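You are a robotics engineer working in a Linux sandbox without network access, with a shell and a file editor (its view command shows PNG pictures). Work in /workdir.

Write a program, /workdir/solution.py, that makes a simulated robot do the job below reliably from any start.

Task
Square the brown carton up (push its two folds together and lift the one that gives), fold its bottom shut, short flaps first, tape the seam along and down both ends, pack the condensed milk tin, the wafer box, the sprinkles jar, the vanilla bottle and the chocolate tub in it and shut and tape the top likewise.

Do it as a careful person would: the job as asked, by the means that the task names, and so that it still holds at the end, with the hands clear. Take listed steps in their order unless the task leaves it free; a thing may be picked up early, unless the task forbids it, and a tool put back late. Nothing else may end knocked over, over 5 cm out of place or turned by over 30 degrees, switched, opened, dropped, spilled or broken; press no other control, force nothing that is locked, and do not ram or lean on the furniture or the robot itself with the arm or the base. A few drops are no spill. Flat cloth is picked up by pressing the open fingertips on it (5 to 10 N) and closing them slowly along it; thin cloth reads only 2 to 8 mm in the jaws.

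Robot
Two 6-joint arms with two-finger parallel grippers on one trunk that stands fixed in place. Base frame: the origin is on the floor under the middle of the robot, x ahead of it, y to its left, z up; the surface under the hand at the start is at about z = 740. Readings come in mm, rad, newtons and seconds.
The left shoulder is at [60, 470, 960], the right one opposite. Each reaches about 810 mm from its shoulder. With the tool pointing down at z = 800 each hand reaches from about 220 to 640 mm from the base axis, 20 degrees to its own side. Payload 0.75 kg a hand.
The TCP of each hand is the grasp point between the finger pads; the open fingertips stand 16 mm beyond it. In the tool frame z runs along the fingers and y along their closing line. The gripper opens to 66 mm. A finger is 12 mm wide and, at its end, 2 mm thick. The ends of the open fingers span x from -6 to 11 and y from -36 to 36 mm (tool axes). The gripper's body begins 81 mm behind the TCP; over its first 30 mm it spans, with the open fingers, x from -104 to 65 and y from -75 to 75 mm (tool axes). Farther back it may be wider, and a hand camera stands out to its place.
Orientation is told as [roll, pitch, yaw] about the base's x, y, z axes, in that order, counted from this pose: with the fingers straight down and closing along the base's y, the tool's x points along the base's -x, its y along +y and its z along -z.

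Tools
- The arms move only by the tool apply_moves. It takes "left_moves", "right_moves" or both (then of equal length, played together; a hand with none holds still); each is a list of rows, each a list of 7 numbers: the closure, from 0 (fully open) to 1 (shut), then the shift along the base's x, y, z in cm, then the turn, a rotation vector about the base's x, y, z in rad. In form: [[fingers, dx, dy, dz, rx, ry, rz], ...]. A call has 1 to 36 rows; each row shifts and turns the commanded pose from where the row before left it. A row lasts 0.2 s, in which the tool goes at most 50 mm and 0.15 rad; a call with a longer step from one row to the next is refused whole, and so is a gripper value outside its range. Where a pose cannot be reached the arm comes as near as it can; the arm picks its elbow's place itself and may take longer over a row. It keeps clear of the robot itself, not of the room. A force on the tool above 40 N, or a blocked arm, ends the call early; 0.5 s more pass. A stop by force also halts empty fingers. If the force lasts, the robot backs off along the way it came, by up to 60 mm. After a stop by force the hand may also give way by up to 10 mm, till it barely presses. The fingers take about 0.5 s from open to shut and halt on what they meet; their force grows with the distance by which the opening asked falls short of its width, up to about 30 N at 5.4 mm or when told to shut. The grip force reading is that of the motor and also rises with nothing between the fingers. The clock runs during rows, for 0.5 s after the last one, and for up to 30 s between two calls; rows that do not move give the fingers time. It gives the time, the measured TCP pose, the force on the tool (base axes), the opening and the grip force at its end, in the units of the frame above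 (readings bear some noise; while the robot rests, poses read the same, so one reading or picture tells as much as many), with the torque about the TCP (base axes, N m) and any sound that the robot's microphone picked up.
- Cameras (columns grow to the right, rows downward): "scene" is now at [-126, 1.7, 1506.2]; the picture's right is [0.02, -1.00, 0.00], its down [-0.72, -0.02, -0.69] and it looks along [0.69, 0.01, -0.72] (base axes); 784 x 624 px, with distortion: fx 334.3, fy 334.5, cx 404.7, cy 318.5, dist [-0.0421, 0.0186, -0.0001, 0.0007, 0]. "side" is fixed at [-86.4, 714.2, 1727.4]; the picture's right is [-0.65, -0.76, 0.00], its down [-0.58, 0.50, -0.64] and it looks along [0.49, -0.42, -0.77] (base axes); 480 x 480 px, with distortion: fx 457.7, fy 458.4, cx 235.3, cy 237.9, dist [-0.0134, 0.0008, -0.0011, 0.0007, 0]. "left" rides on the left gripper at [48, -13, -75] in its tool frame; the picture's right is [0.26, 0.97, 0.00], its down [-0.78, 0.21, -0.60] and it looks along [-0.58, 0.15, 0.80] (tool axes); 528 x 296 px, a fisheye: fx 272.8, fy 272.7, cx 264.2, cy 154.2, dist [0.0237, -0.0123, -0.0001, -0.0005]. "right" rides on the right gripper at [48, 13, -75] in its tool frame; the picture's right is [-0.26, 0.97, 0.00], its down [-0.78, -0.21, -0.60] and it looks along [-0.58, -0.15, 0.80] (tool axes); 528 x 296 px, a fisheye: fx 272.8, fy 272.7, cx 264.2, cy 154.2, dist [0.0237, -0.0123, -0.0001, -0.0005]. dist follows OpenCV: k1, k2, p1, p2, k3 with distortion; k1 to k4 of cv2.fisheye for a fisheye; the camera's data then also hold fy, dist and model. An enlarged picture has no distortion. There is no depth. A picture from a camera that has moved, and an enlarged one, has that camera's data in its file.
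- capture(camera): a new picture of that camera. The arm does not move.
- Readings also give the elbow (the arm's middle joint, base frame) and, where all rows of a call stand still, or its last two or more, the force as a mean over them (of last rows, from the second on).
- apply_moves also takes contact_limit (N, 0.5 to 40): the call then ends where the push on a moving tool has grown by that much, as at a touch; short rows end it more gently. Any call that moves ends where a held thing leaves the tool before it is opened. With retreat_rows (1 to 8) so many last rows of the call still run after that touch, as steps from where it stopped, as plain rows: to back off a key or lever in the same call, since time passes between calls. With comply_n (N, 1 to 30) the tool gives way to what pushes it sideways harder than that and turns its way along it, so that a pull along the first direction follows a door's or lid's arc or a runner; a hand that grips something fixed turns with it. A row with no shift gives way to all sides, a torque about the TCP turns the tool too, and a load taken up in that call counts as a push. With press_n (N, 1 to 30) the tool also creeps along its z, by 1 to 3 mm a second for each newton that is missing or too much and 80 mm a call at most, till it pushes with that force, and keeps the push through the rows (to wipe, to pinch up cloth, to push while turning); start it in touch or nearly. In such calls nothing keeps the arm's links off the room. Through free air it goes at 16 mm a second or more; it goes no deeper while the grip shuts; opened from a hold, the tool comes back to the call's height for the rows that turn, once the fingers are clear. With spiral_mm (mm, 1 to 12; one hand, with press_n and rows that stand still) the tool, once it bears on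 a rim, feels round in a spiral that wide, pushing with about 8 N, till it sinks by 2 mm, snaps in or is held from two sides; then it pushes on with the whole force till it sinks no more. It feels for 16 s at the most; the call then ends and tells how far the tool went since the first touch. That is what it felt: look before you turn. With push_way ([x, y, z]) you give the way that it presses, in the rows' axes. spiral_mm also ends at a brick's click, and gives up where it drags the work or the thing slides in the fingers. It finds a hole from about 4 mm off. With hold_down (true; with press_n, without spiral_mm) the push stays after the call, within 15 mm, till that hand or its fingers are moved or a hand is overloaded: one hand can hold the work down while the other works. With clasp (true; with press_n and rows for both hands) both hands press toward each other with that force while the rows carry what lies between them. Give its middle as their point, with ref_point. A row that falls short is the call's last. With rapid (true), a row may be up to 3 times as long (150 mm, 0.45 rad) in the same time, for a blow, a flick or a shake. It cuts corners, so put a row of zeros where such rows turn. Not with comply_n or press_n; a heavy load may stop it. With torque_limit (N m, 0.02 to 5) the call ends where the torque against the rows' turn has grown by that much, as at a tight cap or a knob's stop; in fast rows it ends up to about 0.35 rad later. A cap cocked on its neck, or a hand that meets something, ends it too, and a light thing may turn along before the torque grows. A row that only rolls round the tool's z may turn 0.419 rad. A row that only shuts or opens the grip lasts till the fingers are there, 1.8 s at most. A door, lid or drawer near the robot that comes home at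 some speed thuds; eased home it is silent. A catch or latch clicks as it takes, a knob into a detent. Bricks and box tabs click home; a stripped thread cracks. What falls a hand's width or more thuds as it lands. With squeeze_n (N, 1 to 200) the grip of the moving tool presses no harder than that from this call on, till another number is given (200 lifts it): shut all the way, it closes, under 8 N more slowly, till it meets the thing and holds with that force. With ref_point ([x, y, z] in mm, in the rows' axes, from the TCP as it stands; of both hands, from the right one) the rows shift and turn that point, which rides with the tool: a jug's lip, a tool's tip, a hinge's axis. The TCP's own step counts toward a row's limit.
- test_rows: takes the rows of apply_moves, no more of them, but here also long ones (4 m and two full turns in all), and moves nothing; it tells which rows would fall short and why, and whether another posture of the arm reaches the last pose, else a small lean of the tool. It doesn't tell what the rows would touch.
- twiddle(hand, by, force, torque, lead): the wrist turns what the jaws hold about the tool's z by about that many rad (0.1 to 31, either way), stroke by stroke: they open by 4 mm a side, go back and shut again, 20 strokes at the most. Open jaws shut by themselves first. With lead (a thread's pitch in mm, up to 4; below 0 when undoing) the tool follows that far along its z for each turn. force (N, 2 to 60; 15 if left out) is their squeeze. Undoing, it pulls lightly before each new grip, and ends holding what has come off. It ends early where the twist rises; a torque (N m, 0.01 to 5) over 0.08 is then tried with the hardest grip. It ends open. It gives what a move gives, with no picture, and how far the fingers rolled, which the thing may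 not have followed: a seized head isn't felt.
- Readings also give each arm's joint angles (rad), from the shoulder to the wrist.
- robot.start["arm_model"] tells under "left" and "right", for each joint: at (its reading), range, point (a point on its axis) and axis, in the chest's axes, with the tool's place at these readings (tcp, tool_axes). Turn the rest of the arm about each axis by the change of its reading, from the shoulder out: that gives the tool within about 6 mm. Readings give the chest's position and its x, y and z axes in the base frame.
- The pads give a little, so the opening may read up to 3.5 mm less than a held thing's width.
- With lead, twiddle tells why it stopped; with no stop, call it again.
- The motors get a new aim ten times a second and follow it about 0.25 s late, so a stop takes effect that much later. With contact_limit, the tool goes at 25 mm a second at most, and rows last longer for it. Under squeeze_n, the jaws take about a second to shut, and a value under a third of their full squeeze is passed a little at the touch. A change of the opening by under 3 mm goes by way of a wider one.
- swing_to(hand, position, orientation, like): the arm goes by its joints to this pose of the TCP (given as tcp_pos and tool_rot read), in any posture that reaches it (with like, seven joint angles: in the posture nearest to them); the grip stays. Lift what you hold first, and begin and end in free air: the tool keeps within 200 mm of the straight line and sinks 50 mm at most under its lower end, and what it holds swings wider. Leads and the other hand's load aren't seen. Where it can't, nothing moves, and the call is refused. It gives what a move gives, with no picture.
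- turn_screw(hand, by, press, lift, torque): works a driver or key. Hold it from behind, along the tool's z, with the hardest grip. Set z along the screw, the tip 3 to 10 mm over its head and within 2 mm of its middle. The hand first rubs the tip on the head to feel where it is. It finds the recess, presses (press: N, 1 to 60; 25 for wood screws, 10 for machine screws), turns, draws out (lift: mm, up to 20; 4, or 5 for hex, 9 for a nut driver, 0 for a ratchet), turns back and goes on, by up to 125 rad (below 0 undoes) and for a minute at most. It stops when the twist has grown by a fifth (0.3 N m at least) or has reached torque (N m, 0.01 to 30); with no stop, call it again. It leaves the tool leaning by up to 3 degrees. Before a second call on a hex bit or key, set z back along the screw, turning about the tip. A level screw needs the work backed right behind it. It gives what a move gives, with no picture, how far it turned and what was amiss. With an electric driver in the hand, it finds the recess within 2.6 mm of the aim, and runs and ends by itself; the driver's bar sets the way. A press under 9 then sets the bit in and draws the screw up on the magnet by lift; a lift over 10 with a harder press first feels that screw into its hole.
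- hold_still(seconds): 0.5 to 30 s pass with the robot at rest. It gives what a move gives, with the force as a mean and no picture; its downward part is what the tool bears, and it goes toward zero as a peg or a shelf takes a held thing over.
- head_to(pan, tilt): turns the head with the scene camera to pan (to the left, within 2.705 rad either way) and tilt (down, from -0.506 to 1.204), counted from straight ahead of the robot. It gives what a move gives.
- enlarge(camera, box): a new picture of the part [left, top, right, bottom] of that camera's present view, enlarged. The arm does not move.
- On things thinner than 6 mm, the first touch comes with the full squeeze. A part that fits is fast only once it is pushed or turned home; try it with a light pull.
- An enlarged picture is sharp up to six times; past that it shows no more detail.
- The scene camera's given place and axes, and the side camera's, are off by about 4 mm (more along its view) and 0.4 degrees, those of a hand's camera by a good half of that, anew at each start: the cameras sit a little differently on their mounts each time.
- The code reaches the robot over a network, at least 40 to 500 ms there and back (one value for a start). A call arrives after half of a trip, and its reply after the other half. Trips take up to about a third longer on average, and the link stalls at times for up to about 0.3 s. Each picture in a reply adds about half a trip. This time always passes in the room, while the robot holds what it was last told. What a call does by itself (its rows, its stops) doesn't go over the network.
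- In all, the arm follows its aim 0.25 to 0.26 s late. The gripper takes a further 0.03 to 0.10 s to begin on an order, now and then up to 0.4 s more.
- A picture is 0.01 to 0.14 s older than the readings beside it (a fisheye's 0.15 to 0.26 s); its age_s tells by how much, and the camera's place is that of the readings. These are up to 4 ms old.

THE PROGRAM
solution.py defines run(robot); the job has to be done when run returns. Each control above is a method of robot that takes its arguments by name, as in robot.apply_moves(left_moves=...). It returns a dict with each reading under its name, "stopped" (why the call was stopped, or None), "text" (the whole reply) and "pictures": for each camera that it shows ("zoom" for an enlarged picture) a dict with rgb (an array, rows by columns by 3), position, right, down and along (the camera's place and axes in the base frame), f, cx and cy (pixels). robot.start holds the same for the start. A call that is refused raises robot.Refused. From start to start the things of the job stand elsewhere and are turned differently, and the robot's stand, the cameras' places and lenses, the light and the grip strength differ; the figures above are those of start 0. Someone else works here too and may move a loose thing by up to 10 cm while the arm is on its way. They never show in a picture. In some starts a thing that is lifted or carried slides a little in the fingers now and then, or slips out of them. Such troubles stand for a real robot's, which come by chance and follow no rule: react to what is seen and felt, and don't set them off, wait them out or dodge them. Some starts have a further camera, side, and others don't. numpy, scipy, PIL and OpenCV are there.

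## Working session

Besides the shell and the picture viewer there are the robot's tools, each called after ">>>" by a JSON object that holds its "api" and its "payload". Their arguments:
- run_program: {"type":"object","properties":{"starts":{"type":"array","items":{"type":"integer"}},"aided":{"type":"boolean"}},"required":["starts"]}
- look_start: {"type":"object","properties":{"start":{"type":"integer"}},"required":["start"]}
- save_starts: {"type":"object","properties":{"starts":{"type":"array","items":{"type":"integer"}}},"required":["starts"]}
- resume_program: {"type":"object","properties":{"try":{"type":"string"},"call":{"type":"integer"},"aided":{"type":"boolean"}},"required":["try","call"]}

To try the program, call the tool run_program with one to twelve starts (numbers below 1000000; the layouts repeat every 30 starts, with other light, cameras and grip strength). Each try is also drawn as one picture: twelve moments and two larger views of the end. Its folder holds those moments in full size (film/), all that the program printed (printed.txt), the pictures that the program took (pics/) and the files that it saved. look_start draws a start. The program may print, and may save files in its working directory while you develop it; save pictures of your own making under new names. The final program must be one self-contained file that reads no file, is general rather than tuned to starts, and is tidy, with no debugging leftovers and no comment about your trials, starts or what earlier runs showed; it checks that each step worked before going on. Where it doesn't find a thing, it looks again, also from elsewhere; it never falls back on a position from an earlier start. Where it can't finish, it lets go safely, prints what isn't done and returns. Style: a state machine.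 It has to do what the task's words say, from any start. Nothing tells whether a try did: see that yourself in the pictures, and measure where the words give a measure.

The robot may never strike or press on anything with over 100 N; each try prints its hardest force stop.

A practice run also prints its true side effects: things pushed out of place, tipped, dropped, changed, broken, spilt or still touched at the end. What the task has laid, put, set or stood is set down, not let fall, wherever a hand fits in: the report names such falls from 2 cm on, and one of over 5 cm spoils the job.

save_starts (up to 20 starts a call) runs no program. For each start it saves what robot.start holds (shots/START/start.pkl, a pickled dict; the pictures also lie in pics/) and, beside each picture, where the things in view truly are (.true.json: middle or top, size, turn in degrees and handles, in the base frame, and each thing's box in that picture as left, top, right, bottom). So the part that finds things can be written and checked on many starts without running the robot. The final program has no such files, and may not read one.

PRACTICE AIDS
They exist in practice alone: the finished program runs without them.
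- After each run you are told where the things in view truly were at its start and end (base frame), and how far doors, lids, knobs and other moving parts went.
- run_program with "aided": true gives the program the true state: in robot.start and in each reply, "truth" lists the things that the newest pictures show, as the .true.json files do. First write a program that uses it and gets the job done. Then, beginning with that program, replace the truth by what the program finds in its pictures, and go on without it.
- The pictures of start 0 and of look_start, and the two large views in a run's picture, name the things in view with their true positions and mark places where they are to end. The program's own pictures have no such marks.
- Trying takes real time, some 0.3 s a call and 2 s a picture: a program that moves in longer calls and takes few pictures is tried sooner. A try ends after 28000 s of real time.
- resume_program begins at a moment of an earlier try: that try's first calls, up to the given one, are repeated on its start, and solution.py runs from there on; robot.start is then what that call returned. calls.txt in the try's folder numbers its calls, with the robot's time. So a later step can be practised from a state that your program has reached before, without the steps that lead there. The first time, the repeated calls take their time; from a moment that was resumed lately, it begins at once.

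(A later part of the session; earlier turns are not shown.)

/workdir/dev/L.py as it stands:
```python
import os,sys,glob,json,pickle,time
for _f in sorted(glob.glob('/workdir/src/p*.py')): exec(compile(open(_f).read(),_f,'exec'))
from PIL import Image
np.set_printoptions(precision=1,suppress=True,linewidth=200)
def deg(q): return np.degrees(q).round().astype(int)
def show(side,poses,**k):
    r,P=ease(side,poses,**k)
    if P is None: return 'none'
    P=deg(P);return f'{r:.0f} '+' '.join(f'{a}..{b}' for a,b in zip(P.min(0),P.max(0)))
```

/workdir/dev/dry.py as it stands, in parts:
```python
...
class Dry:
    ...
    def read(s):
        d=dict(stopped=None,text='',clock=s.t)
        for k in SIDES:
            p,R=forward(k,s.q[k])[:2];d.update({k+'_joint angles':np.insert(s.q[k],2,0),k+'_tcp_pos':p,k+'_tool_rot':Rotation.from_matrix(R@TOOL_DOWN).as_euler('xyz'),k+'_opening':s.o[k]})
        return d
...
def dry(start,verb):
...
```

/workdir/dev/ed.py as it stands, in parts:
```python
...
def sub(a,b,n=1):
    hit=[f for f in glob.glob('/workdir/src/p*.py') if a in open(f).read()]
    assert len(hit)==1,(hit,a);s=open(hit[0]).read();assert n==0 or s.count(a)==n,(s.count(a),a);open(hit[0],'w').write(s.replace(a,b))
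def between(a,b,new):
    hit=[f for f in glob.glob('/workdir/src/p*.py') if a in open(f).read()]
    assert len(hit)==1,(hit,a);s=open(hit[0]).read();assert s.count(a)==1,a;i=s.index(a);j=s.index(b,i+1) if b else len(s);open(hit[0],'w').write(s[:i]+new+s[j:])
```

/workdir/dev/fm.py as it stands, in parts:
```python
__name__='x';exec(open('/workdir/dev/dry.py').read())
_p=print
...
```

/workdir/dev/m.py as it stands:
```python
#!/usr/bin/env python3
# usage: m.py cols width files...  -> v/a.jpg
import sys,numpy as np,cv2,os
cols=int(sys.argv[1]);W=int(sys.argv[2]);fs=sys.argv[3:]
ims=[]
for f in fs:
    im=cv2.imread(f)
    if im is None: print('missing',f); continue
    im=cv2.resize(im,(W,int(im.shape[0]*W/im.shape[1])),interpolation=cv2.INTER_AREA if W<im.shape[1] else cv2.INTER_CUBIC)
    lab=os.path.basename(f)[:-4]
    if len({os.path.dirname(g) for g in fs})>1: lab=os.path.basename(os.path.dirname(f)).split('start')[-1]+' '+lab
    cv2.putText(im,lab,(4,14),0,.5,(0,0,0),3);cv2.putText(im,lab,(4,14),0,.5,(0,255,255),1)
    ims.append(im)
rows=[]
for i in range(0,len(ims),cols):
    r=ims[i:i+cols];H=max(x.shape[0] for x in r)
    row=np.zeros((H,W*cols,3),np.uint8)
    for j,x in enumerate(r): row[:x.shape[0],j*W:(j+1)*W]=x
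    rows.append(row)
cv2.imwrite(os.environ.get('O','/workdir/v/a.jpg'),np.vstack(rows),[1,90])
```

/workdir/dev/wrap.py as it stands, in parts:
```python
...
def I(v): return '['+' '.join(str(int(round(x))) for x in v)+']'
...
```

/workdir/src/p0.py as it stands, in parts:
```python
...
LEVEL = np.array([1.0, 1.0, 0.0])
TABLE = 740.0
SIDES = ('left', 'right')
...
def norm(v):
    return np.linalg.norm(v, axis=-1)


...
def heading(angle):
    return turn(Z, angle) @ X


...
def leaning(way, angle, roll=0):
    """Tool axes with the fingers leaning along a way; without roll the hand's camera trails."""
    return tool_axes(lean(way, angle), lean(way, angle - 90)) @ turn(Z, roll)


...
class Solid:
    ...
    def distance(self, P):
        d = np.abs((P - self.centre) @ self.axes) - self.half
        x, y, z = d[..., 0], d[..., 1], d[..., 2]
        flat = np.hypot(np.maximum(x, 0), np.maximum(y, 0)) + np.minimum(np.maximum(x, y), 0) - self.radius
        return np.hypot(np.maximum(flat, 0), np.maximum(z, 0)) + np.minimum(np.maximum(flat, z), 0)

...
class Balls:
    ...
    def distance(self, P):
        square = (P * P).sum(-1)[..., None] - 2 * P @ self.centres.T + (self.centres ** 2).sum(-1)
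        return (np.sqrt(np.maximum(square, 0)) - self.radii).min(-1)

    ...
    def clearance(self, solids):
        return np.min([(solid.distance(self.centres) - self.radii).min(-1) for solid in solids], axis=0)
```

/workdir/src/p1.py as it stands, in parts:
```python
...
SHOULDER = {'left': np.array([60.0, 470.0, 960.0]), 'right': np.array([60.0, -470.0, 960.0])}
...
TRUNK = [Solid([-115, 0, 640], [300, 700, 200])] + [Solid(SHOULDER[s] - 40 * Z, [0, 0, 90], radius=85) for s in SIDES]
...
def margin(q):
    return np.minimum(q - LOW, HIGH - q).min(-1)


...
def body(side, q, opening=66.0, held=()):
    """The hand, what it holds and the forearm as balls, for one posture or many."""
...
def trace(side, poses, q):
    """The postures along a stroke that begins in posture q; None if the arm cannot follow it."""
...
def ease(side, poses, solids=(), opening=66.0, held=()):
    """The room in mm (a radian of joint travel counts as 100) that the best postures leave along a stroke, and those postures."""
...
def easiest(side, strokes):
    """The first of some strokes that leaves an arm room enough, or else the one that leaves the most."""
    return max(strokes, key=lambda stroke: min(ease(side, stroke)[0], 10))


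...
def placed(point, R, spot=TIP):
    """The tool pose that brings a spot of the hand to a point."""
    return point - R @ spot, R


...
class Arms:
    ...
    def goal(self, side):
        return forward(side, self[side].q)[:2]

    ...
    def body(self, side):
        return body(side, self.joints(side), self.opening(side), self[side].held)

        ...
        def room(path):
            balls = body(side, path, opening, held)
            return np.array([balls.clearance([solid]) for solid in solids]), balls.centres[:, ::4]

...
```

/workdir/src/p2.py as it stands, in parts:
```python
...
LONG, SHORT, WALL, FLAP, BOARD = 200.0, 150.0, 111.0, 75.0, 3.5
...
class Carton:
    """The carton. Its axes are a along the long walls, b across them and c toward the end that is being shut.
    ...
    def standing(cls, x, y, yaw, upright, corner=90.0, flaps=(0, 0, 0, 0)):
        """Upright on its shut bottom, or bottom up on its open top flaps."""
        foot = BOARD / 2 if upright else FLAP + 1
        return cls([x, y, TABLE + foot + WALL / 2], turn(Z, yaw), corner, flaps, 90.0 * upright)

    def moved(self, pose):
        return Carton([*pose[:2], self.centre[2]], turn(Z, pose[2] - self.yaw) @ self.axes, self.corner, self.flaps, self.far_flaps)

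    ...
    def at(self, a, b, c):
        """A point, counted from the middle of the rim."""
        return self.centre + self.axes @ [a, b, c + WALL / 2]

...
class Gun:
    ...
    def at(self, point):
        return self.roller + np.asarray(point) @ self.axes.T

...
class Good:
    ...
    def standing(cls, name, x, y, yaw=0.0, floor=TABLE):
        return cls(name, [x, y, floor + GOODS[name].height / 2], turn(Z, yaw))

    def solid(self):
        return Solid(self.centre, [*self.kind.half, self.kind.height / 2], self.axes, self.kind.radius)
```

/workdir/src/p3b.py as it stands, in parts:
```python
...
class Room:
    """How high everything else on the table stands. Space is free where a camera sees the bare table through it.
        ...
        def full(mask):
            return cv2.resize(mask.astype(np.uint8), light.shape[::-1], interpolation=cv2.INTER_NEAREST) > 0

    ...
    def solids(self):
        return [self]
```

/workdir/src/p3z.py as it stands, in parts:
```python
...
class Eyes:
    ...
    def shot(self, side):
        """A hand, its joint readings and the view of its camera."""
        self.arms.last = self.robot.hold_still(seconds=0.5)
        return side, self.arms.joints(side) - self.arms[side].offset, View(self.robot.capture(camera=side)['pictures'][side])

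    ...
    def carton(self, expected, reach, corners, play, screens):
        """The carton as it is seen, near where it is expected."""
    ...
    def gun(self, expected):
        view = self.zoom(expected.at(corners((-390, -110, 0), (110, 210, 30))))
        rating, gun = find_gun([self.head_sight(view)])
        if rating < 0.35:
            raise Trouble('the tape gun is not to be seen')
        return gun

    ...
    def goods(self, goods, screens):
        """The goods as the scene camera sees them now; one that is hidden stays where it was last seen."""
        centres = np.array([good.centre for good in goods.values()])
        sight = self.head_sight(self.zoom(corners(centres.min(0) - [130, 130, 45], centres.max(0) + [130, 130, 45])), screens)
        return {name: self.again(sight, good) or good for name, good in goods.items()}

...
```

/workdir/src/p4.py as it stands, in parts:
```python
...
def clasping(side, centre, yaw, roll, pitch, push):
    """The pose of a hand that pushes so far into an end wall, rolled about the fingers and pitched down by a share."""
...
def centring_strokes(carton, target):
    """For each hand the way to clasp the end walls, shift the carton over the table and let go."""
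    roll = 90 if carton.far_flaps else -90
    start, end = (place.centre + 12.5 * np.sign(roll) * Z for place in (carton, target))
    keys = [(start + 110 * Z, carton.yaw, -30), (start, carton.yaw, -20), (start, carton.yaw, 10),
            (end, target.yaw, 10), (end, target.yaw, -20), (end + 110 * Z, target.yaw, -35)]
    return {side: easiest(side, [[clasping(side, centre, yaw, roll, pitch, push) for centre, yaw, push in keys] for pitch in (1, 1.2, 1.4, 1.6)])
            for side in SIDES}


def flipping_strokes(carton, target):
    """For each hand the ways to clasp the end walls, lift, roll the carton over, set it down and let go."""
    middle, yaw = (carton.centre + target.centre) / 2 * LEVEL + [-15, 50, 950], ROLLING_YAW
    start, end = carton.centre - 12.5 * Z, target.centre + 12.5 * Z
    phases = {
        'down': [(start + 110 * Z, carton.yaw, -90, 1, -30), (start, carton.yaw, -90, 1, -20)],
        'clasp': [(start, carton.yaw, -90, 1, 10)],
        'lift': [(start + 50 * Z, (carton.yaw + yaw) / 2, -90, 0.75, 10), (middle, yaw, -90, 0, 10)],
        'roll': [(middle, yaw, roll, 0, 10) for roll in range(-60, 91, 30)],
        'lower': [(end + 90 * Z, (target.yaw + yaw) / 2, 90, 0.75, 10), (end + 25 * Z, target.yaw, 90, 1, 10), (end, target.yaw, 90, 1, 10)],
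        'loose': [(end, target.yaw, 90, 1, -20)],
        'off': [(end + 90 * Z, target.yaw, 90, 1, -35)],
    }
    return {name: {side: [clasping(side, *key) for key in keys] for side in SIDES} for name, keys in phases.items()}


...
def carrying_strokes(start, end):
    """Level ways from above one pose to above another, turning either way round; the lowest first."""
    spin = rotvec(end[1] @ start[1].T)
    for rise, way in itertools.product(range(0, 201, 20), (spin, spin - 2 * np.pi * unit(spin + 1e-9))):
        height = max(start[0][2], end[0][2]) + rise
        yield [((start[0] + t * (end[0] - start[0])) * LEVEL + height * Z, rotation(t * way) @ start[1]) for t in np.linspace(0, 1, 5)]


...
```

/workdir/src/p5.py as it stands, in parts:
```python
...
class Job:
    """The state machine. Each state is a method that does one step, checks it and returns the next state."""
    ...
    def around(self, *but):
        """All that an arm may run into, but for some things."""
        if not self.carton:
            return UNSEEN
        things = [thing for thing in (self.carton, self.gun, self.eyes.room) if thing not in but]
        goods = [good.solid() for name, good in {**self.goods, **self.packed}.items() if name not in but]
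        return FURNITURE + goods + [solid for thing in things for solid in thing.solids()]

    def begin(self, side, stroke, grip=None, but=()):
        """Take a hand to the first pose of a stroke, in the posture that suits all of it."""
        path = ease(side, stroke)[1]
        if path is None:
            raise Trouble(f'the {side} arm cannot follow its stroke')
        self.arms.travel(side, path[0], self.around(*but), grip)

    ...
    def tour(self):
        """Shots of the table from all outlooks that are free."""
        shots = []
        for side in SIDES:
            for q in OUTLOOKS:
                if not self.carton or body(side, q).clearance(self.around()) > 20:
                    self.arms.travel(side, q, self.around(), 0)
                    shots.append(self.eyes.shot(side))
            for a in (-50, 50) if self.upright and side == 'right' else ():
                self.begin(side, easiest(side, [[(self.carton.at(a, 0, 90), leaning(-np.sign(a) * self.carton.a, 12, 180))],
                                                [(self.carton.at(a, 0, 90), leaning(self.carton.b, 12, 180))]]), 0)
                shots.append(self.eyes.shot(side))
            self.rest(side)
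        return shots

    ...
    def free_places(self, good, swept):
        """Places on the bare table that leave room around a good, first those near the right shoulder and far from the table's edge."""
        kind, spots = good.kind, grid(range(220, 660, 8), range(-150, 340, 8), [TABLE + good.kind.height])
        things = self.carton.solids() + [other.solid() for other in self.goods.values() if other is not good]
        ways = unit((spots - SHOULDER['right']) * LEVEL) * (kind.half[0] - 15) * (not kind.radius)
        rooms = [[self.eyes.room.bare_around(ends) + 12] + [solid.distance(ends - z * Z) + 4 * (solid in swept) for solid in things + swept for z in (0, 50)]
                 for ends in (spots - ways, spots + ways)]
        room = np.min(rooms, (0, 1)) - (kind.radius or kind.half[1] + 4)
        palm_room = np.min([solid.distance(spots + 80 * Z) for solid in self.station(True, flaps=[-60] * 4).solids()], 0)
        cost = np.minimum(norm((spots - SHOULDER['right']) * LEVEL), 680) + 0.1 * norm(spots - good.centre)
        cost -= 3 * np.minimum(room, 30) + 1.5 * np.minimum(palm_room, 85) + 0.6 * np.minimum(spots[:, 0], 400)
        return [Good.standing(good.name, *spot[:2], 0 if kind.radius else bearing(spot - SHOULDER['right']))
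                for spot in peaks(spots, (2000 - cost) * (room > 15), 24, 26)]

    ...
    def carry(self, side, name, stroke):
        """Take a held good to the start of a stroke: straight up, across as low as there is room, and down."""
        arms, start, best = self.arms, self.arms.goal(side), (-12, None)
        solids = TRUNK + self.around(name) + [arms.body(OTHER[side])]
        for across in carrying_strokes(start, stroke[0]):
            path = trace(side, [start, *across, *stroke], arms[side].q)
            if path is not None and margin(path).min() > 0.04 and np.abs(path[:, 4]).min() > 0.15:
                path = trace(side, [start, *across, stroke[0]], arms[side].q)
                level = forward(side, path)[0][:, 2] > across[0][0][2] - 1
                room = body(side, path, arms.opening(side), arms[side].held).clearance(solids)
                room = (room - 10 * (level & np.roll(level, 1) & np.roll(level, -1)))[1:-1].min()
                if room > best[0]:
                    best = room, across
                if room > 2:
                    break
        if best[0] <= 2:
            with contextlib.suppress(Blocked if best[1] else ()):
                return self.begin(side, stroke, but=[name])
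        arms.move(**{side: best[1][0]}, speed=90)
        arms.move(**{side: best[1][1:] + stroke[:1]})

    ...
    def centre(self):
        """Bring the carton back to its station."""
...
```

```bash
cd /workdir && cat > dev/d2.py <<'E'
import sys
a=sys.argv[1:];sys.argv=sys.argv[:1]
exec(open('/workdir/dev/dry.py').read())
def plan(J,f,extra=()):
    k=1.0;ys,xs=np.meshgrid(np.arange(500,-600,-1),np.arange(800,150,-1));im=np.full(xs.shape+(3,),255,np.uint8)
    P=np.dstack([xs,ys,0*xs+TABLE+20.]);h=ndimage.map_coordinates(J.eyes.room.height,np.moveaxis((P-Room.LOW)/6,-1,0)[:2],order=0)
    im[h>0]=np.clip(230-h[h>0],0,255)[:,None]
    for z in range(5,190,6):
        for s in J.carton.solids(): im[s.distance(P+(z-20)*Z)<1]=(200,150,80)
    for s in J.gun.solids(): im[s.distance(P)<0]=(0,200,0)
    for g in [*J.goods.values(),*J.packed.values()]:
        im[g.solid().distance(P)<0]=(255,0,0);cv2.putText(im,g.name.split()[-1],(int(500-g.centre[1]-15),int(800-g.centre[0])),0,.45,(0,0,0))
    for i,g in enumerate(extra): cv2.putText(im,str(i),(int(500-g.centre[1]-5),int(800-g.centre[0]+4)),0,.35,(0,0,255))
    for s in SIDES:
        for r in (500,600): cv2.circle(im,(int(500-SHOULDER[s][1]),740),r,(0,150,150))
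    Image.fromarray(im).save(f)
if a:
    dry(int(a[0]),0)
    g=list(J.goods.values())[0];plan(J,f'v/p{a[0]}.png',J.free_places(g,[]))
    for g in J.goods.values(): print(g.name,g.centre,g.yaw)
E
python3 dev/d2.py 13 & python3 dev/d2.py 23; wait; python3 dev/m.py 1 900 v/p13.png v/p23.png
```

```text
23 r-jar0 r-box30 l-tin0 l-bottle0 | r-bottle10 l-tin0 r-tin5 r-jar15 l-tub22 r-tub0 r-box30 FAIL pack the right arm finds no free way t565 cpu19
wafer box [564.  -6. 780.] 42.633752008544214
13 l-bottle0 | l-tin0 r-tin10 l-box40 r-box10 FAIL pack no hand can get at the goods t426 cpu32
sprinkles jar [454.6 174.4 777.5] 0.0
vanilla bottle [524. 122. 781.] 0.0
chocolate tub [550.2 202.1 767. ] 0.0
```

```bash
cd /workdir && cat dev/m.py; ls -t v | head -3
```

```text
#!/usr/bin/env python3
# usage: m.py cols width files...  -> v/a.jpg
import sys,numpy as np,cv2,os
cols=int(sys.argv[1]);W=int(sys.argv[2]);fs=sys.argv[3:]
ims=[]
for f in fs:
    im=cv2.imread(f)
    if im is None: print('missing',f); continue
    im=cv2.resize(im,(W,int(im.shape[0]*W/im.shape[1])),interpolation=cv2.INTER_AREA if W<im.shape[1] else cv2.INTER_CUBIC)
    lab=os.path.basename(f)[:-4]
    if len({os.path.dirname(g) for g in fs})>1: lab=os.path.basename(os.path.dirname(f)).split('start')[-1]+' '+lab
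    cv2.putText(im,lab,(4,14),0,.5,(0,0,0),3);cv2.putText(im,lab,(4,14),0,.5,(0,255,255),1)
    ims.append(im)
rows=[]
for i in range(0,len(ims),cols):
    r=ims[i:i+cols];H=max(x.shape[0] for x in r)
    row=np.zeros((H,W*cols,3),np.uint8)
    for j,x in enumerate(r): row[:x.shape[0],j*W:(j+1)*W]=x
    rows.append(row)
cv2.imwrite(os.environ.get('O','/workdir/v/a.jpg'),np.vstack(rows),[1,90])
a.jpg
p13.png
p23.png
```

View /workdir/v/p13.png

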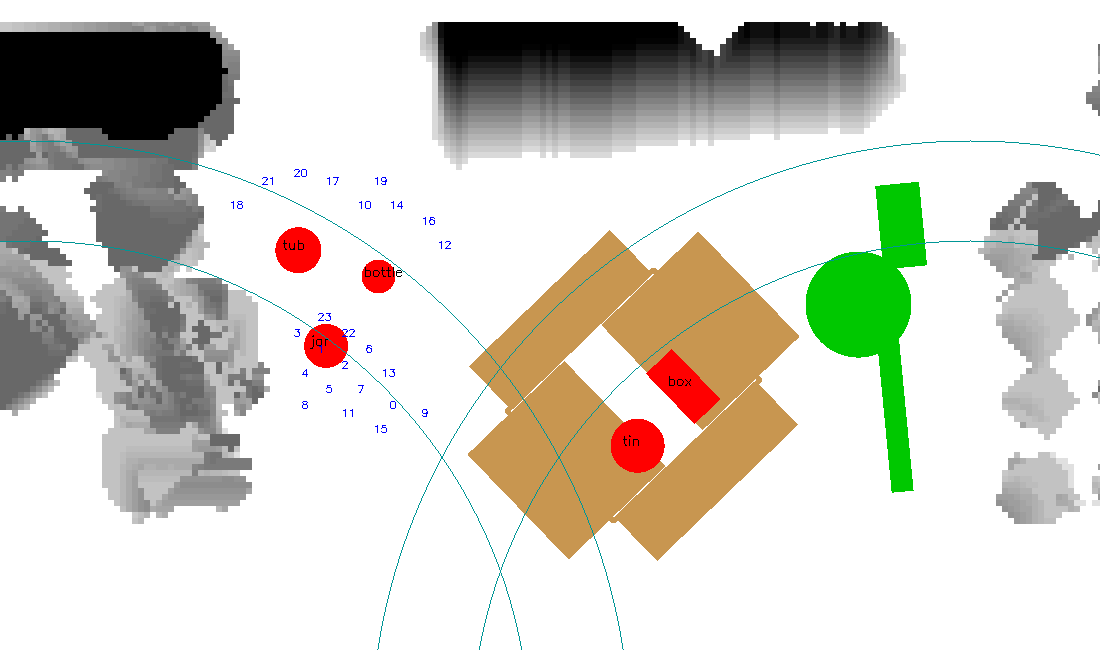

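View /workdir/v/p23.png

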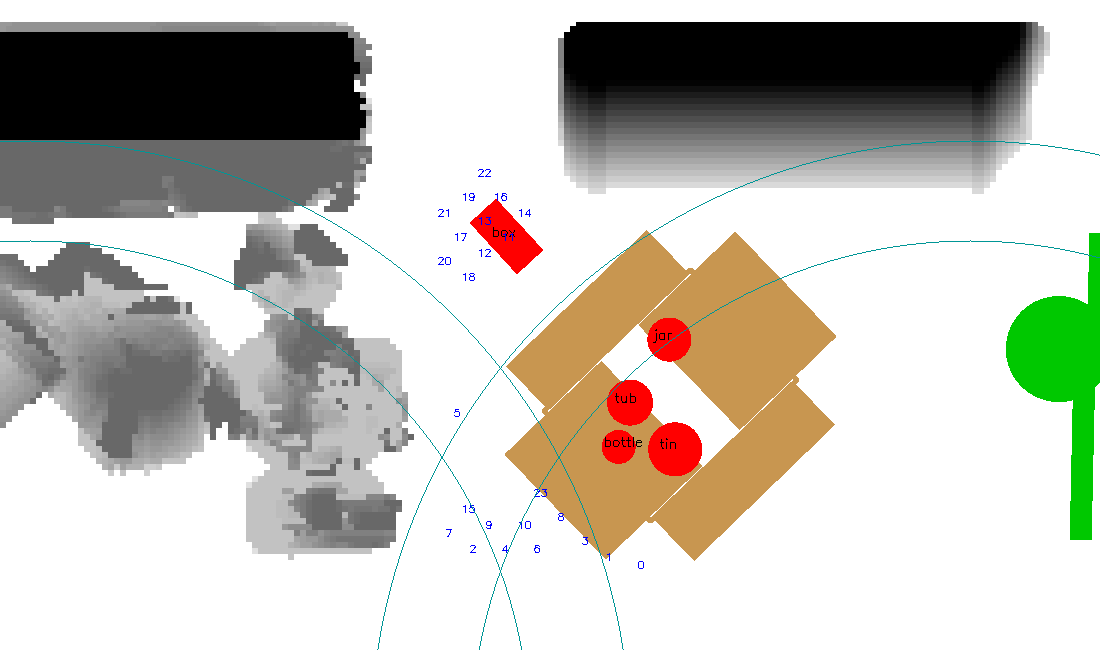

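```bash
cd /workdir && cat dev/ed.py && cat > /tmp/t.py <<'E'
import sys;sys.argv=['x']
exec(open('/workdir/dev/d2.py').read())
_c=Job.carry
def c(s,side,name,stroke):
    global K;K=side,name,stroke
    _c(s,side,name,stroke)
Job.carry=c
dry(23,0)
side,name,stroke=K;A=J.arms;start=A.goal(side);print(start[0],start[1][:,2],start[1][:,0],np.degrees(A[side].q),stroke[0][0],stroke[0][1][:,2],np.degrees(ease(side,stroke)[1][0]))
solids=TRUNK+J.around(name)
for ac in carrying_strokes(start,stroke[0]):
    p=trace(side,[start,*ac,*stroke],A[side].q)
    print(ac[0][0][2].round(),None if p is None else (margin(p).min().round(2),np.abs(p[:,4]).min().round(2),I(body(side,p,36,A[side].held).clearance(solids))))
E
python3 /tmp/t.py
```

```text
import glob
def sub(a,b,n=1):
    hit=[f for f in glob.glob('/workdir/src/p*.py') if a in open(f).read()]
    assert len(hit)==1,(hit,a);s=open(hit[0]).read();assert n==0 or s.count(a)==n,(s.count(a),a);open(hit[0],'w').write(s.replace(a,b))
def between(a,b,new):
    hit=[f for f in glob.glob('/workdir/src/p*.py') if a in open(f).read()]
    assert len(hit)==1,(hit,a);s=open(hit[0]).read();assert s.count(a)==1,a;i=s.index(a);j=s.index(b,i+1) if b else len(s);open(hit[0],'w').write(s[:i]+new+s[j:])
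23 r-jar0 r-box30 l-tin0 l-bottle0 | r-bottle10 l-tin0 r-tin5 r-jar15 l-tub22 r-tub0 r-box30 FAIL pack the right arm finds no free way t565 cpu19
[564.8  -5.3 834.1] [ 0.4  0.3 -0.9] [-0.6 -0.6 -0.5] [42.6 60.3 39.2  0.  50.5 -0. ] [254.6  26.4 831.5] [ 0.5  0.1 -0.9] [ 78.7  38.3  82.6 -35.6  53.7  90. ]
834.0 (np.float64(0.17), np.float64(0.68), '[5 5 -14 -14 -12 -11 -14 -17 10 17 14 9 -6]')
834.0 None
854.0 (np.float64(0.17), np.float64(0.72), '[5 -9 -6 -4 -14 -6 -11 -9 21 30 14 9 -6]')
854.0 None
874.0 (np.float64(0.17), np.float64(0.77), '[5 -9 4 10 -8 -7 2 -5 -5 27 30 30 14 9 -6]')
874.0 None
894.0 (np.float64(0.17), np.float64(0.81), '[5 -4 24 26 7 -11 5 -4 1 29 30 30 14 9 -6]')
894.0 None
914.0 (np.float64(0.17), np.float64(0.86), '[5 -6 17 43 30 6 -12 8 -2 6 30 33 30 30 14 9 -6]')
914.0 None
934.0 (np.float64(0.04), np.float64(0.88), '[5 -1 30 55 30 5 -15 6 -5 8 29 42 30 30 14 9 -6]')
934.0 None
954.0 None
954.0 None
974.0 None
974.0 None
994.0 None
994.0 None
1014.0 None
1014.0 None
1034.0 None
1034.0 None
```

```bash
cd /workdir && cat > /tmp/e.py <<'E'
exec(open('/workdir/dev/ed.py').read())
sub("cost = np.minimum(norm((spots - SHOULDER['right']) * LEVEL), 680) + 0.1","cost = np.interp(norm((spots - SHOULDER['right']) * LEVEL), [0, 620, 680], [0, 620, 780]) + 0.1")
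sub("self.arms.goal(side), (-12, None)","self.arms.goal(side), (-30, None)")
between("    roll = 90 if carton.far_flaps else -90\n","    keys = [(start + 110","    start, end = (place.centre + (12.5 if carton.far_flaps else -12.5) * Z for place in (carton, target))\n")
between("    return {side: easiest(side, [[clasping(","\n\ndef flipping","""    hands = [(roll, pitch) for pitch in (1, 1.2, 1.4, 1.6) for roll in (-90, 90)]
    return {side: easiest(side, [[clasping(side, centre, yaw, *hand, push) for centre, yaw, push in keys] for hand in hands]) for side in SIDES}
""")
between("                self.begin(side, easiest(side, [[(self.carton.at(a, 0, 90)","                shots.append(self.eyes.shot(side))\n            self.rest","                self.begin(side, [(self.carton.at(a, 0, 90), leaning(-np.sign(a) * self.carton.a, 12, 180))], 0)\n")
E
python3 /tmp/e.py; cat > /tmp/t.py <<'E'
exec(open('/workdir/dev/S.py').read())
for up in (True,False):
  for y in (-170,-130):
    t=Carton.standing(405,y,-46,up);o=[]
    for d in ([-25,0,0],[-40,0,0],[-60,0,0],[40,0,0],[0,40,0],[0,-40,0],[0,0,12],[0,0,-12],[-30,30,8]):
        s=centring_strokes(t.moved(t.pose+d),t);o.append([round(float(ease(k,s[k])[0])) if ease(k,s[k])[1] is not None else None for k in SIDES])
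    print(up,y,o)
E
python3 /tmp/t.py; dev/par dev/dry.py
```

```text
True -170 [[-8, 37], [-10, 37], [-19, 37], [10, 29], [10, 30], [10, 37], [-10, 30], [10, 37], [-10, 33]]
True -130 [[-8, 30], [-10, 30], [-19, 30], [10, 22], [10, 24], [10, 30], [-10, 23], [10, 30], [-10, 26]]
False -170 [[13, 28], [13, 28], [14, 28], [18, 19], [15, 21], [18, 28], [13, 21], [5, 28], [16, 23]]
False -130 [[13, 21], [13, 21], [14, 21], [18, 12], [18, 14], [14, 21], [13, 14], [2, 21], [16, 16]]
1 l-jar0 l-tin0 | l-tin0 r-tin5 pack(lim1) l-box15 r-box0 l-jar0 r-jar10 l-bottle0 r-bottle5 l-tub15 r-tub0 tape_seam(sing11) t735 cpu7
2 l-bottle22 l-tin0 | r-bottle10 l-tin0 r-tin5 l-jar0 r-jar10 l-tub22 r-tub0 l-box22 pack(room-5) r-box0 tape(room-9) tape_seam(sing11) t741 cpu14
4 l-jar0 l-box5 | r-jar10 l-tin40 r-tin15 l-box0 r-box10 l-bottle0 r-bottle5 l-tub30 r-tub5 tape_seam(sing11) t730 cpu8
8 | r-tin10 l-box5 r-box0 l-jar0 r-jar10 l-bottle0 r-bottle10 l-tub10 r-tub0 tape_seam(sing11) t717 cpu7
9 l-tin0 l-bottle0 | r-tin5 l-box15 r-box0 l-jar0 r-jar10 l-bottle0 r-bottle10 l-tub0 r-tub0 tape_seam(sing11) t743 cpu8
13 l-bottle0 | r-bottle10 l-tin0 r-tin10 l-box40 r-box10 l-jar0 r-jar10 l-tub0 r-tub5 pack(lim2) tape_seam(sing9) t697 cpu7
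15 l-bottle0 l-tin5 | r-tin5 r-bottle15 l-box0 r-box5 l-jar0 r-jar10 l-tub22 r-tub0 tape_seam(sing11) t699 cpu6
18 l-bottle0 l-box40 | r-bottle10 l-tin0 r-tin5 l-box30 r-box0 l-jar5 r-jar10 l-tub0 r-tub0 tape_seam(sing11) t738 cpu8
19 r-tin5 l-bottle5 tape(lim1) | r-tin5 r-bottle10 l-box10 r-box0 l-jar22 r-jar10 l-tub0 r-tub0 tape_seam(sing11) t710 cpu7
21 l-box0 flip(room-5) | r-box0 l-tin0 r-tin5 l-jar0 r-jar10 l-bottle0 r-bottle10 l-tub50 r-tub0 tape(room-4) tape_seam(sing11) t732 cpu8
23 r-jar0 r-box30 l-tin0 l-bottle0 | r-bottle10 l-tin0 r-tin5 r-jar15 l-tub22 r-tub0 r-box30 r-box0 tape_seam(sing11) t763 cpu19
29 r-bottle22 l-jar0 | r-bottle10 l-tin0 r-tin5 l-box30 r-box0 l-jar0 r-jar10 l-tub0 r-tub0 tape(room-10) tape_seam(sing11) t739 cpu8
```

```bash
cd /workdir && cat > /tmp/e.py <<'E'
exec(open('/workdir/dev/ed.py').read())
between("    hands = [(roll, pitch) for pitch","\n\ndef flipping","""    left = [[placed(centre + 25 * Z - heading(yaw) * (LONG / 2 + BOARD - push), leaning(heading(yaw), tilt)) for centre, yaw, push in keys]
            for tilt in (50, 44, 38)]
    return {'left': easiest('left', left), 'right': [clasping('right', centre, yaw, -90, 1, push) for centre, yaw, push in keys]}
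""")
E
python3 /tmp/e.py;python3 /tmp/t.py
```

```text
True -170 [[17, 37], [19, 37], [17, 37], [17, 29], [17, 30], [22, 37], [14, 30], [22, 37], [17, 33]]
True -130 [[17, 30], [19, 30], [17, 30], [12, 22], [15, 24], [17, 30], [14, 23], [13, 30], [17, 26]]
False -170 [[26, 28], [26, 28], [26, 28], [22, 19], [21, 21], [26, 28], [26, 21], [17, 28], [26, 23]]
False -130 [[21, 21], [21, 21], [21, 21], [15, 12], [15, 14], [21, 21], [21, 14], [26, 21], [21, 16]]
```

```bash
cd /workdir && dev/mk "SNAP=('put_gun_back','hold_long_flaps')" && df -h . | tail -1
```

```text
/dev/vda        252G  8.1G   74G  10% /
```

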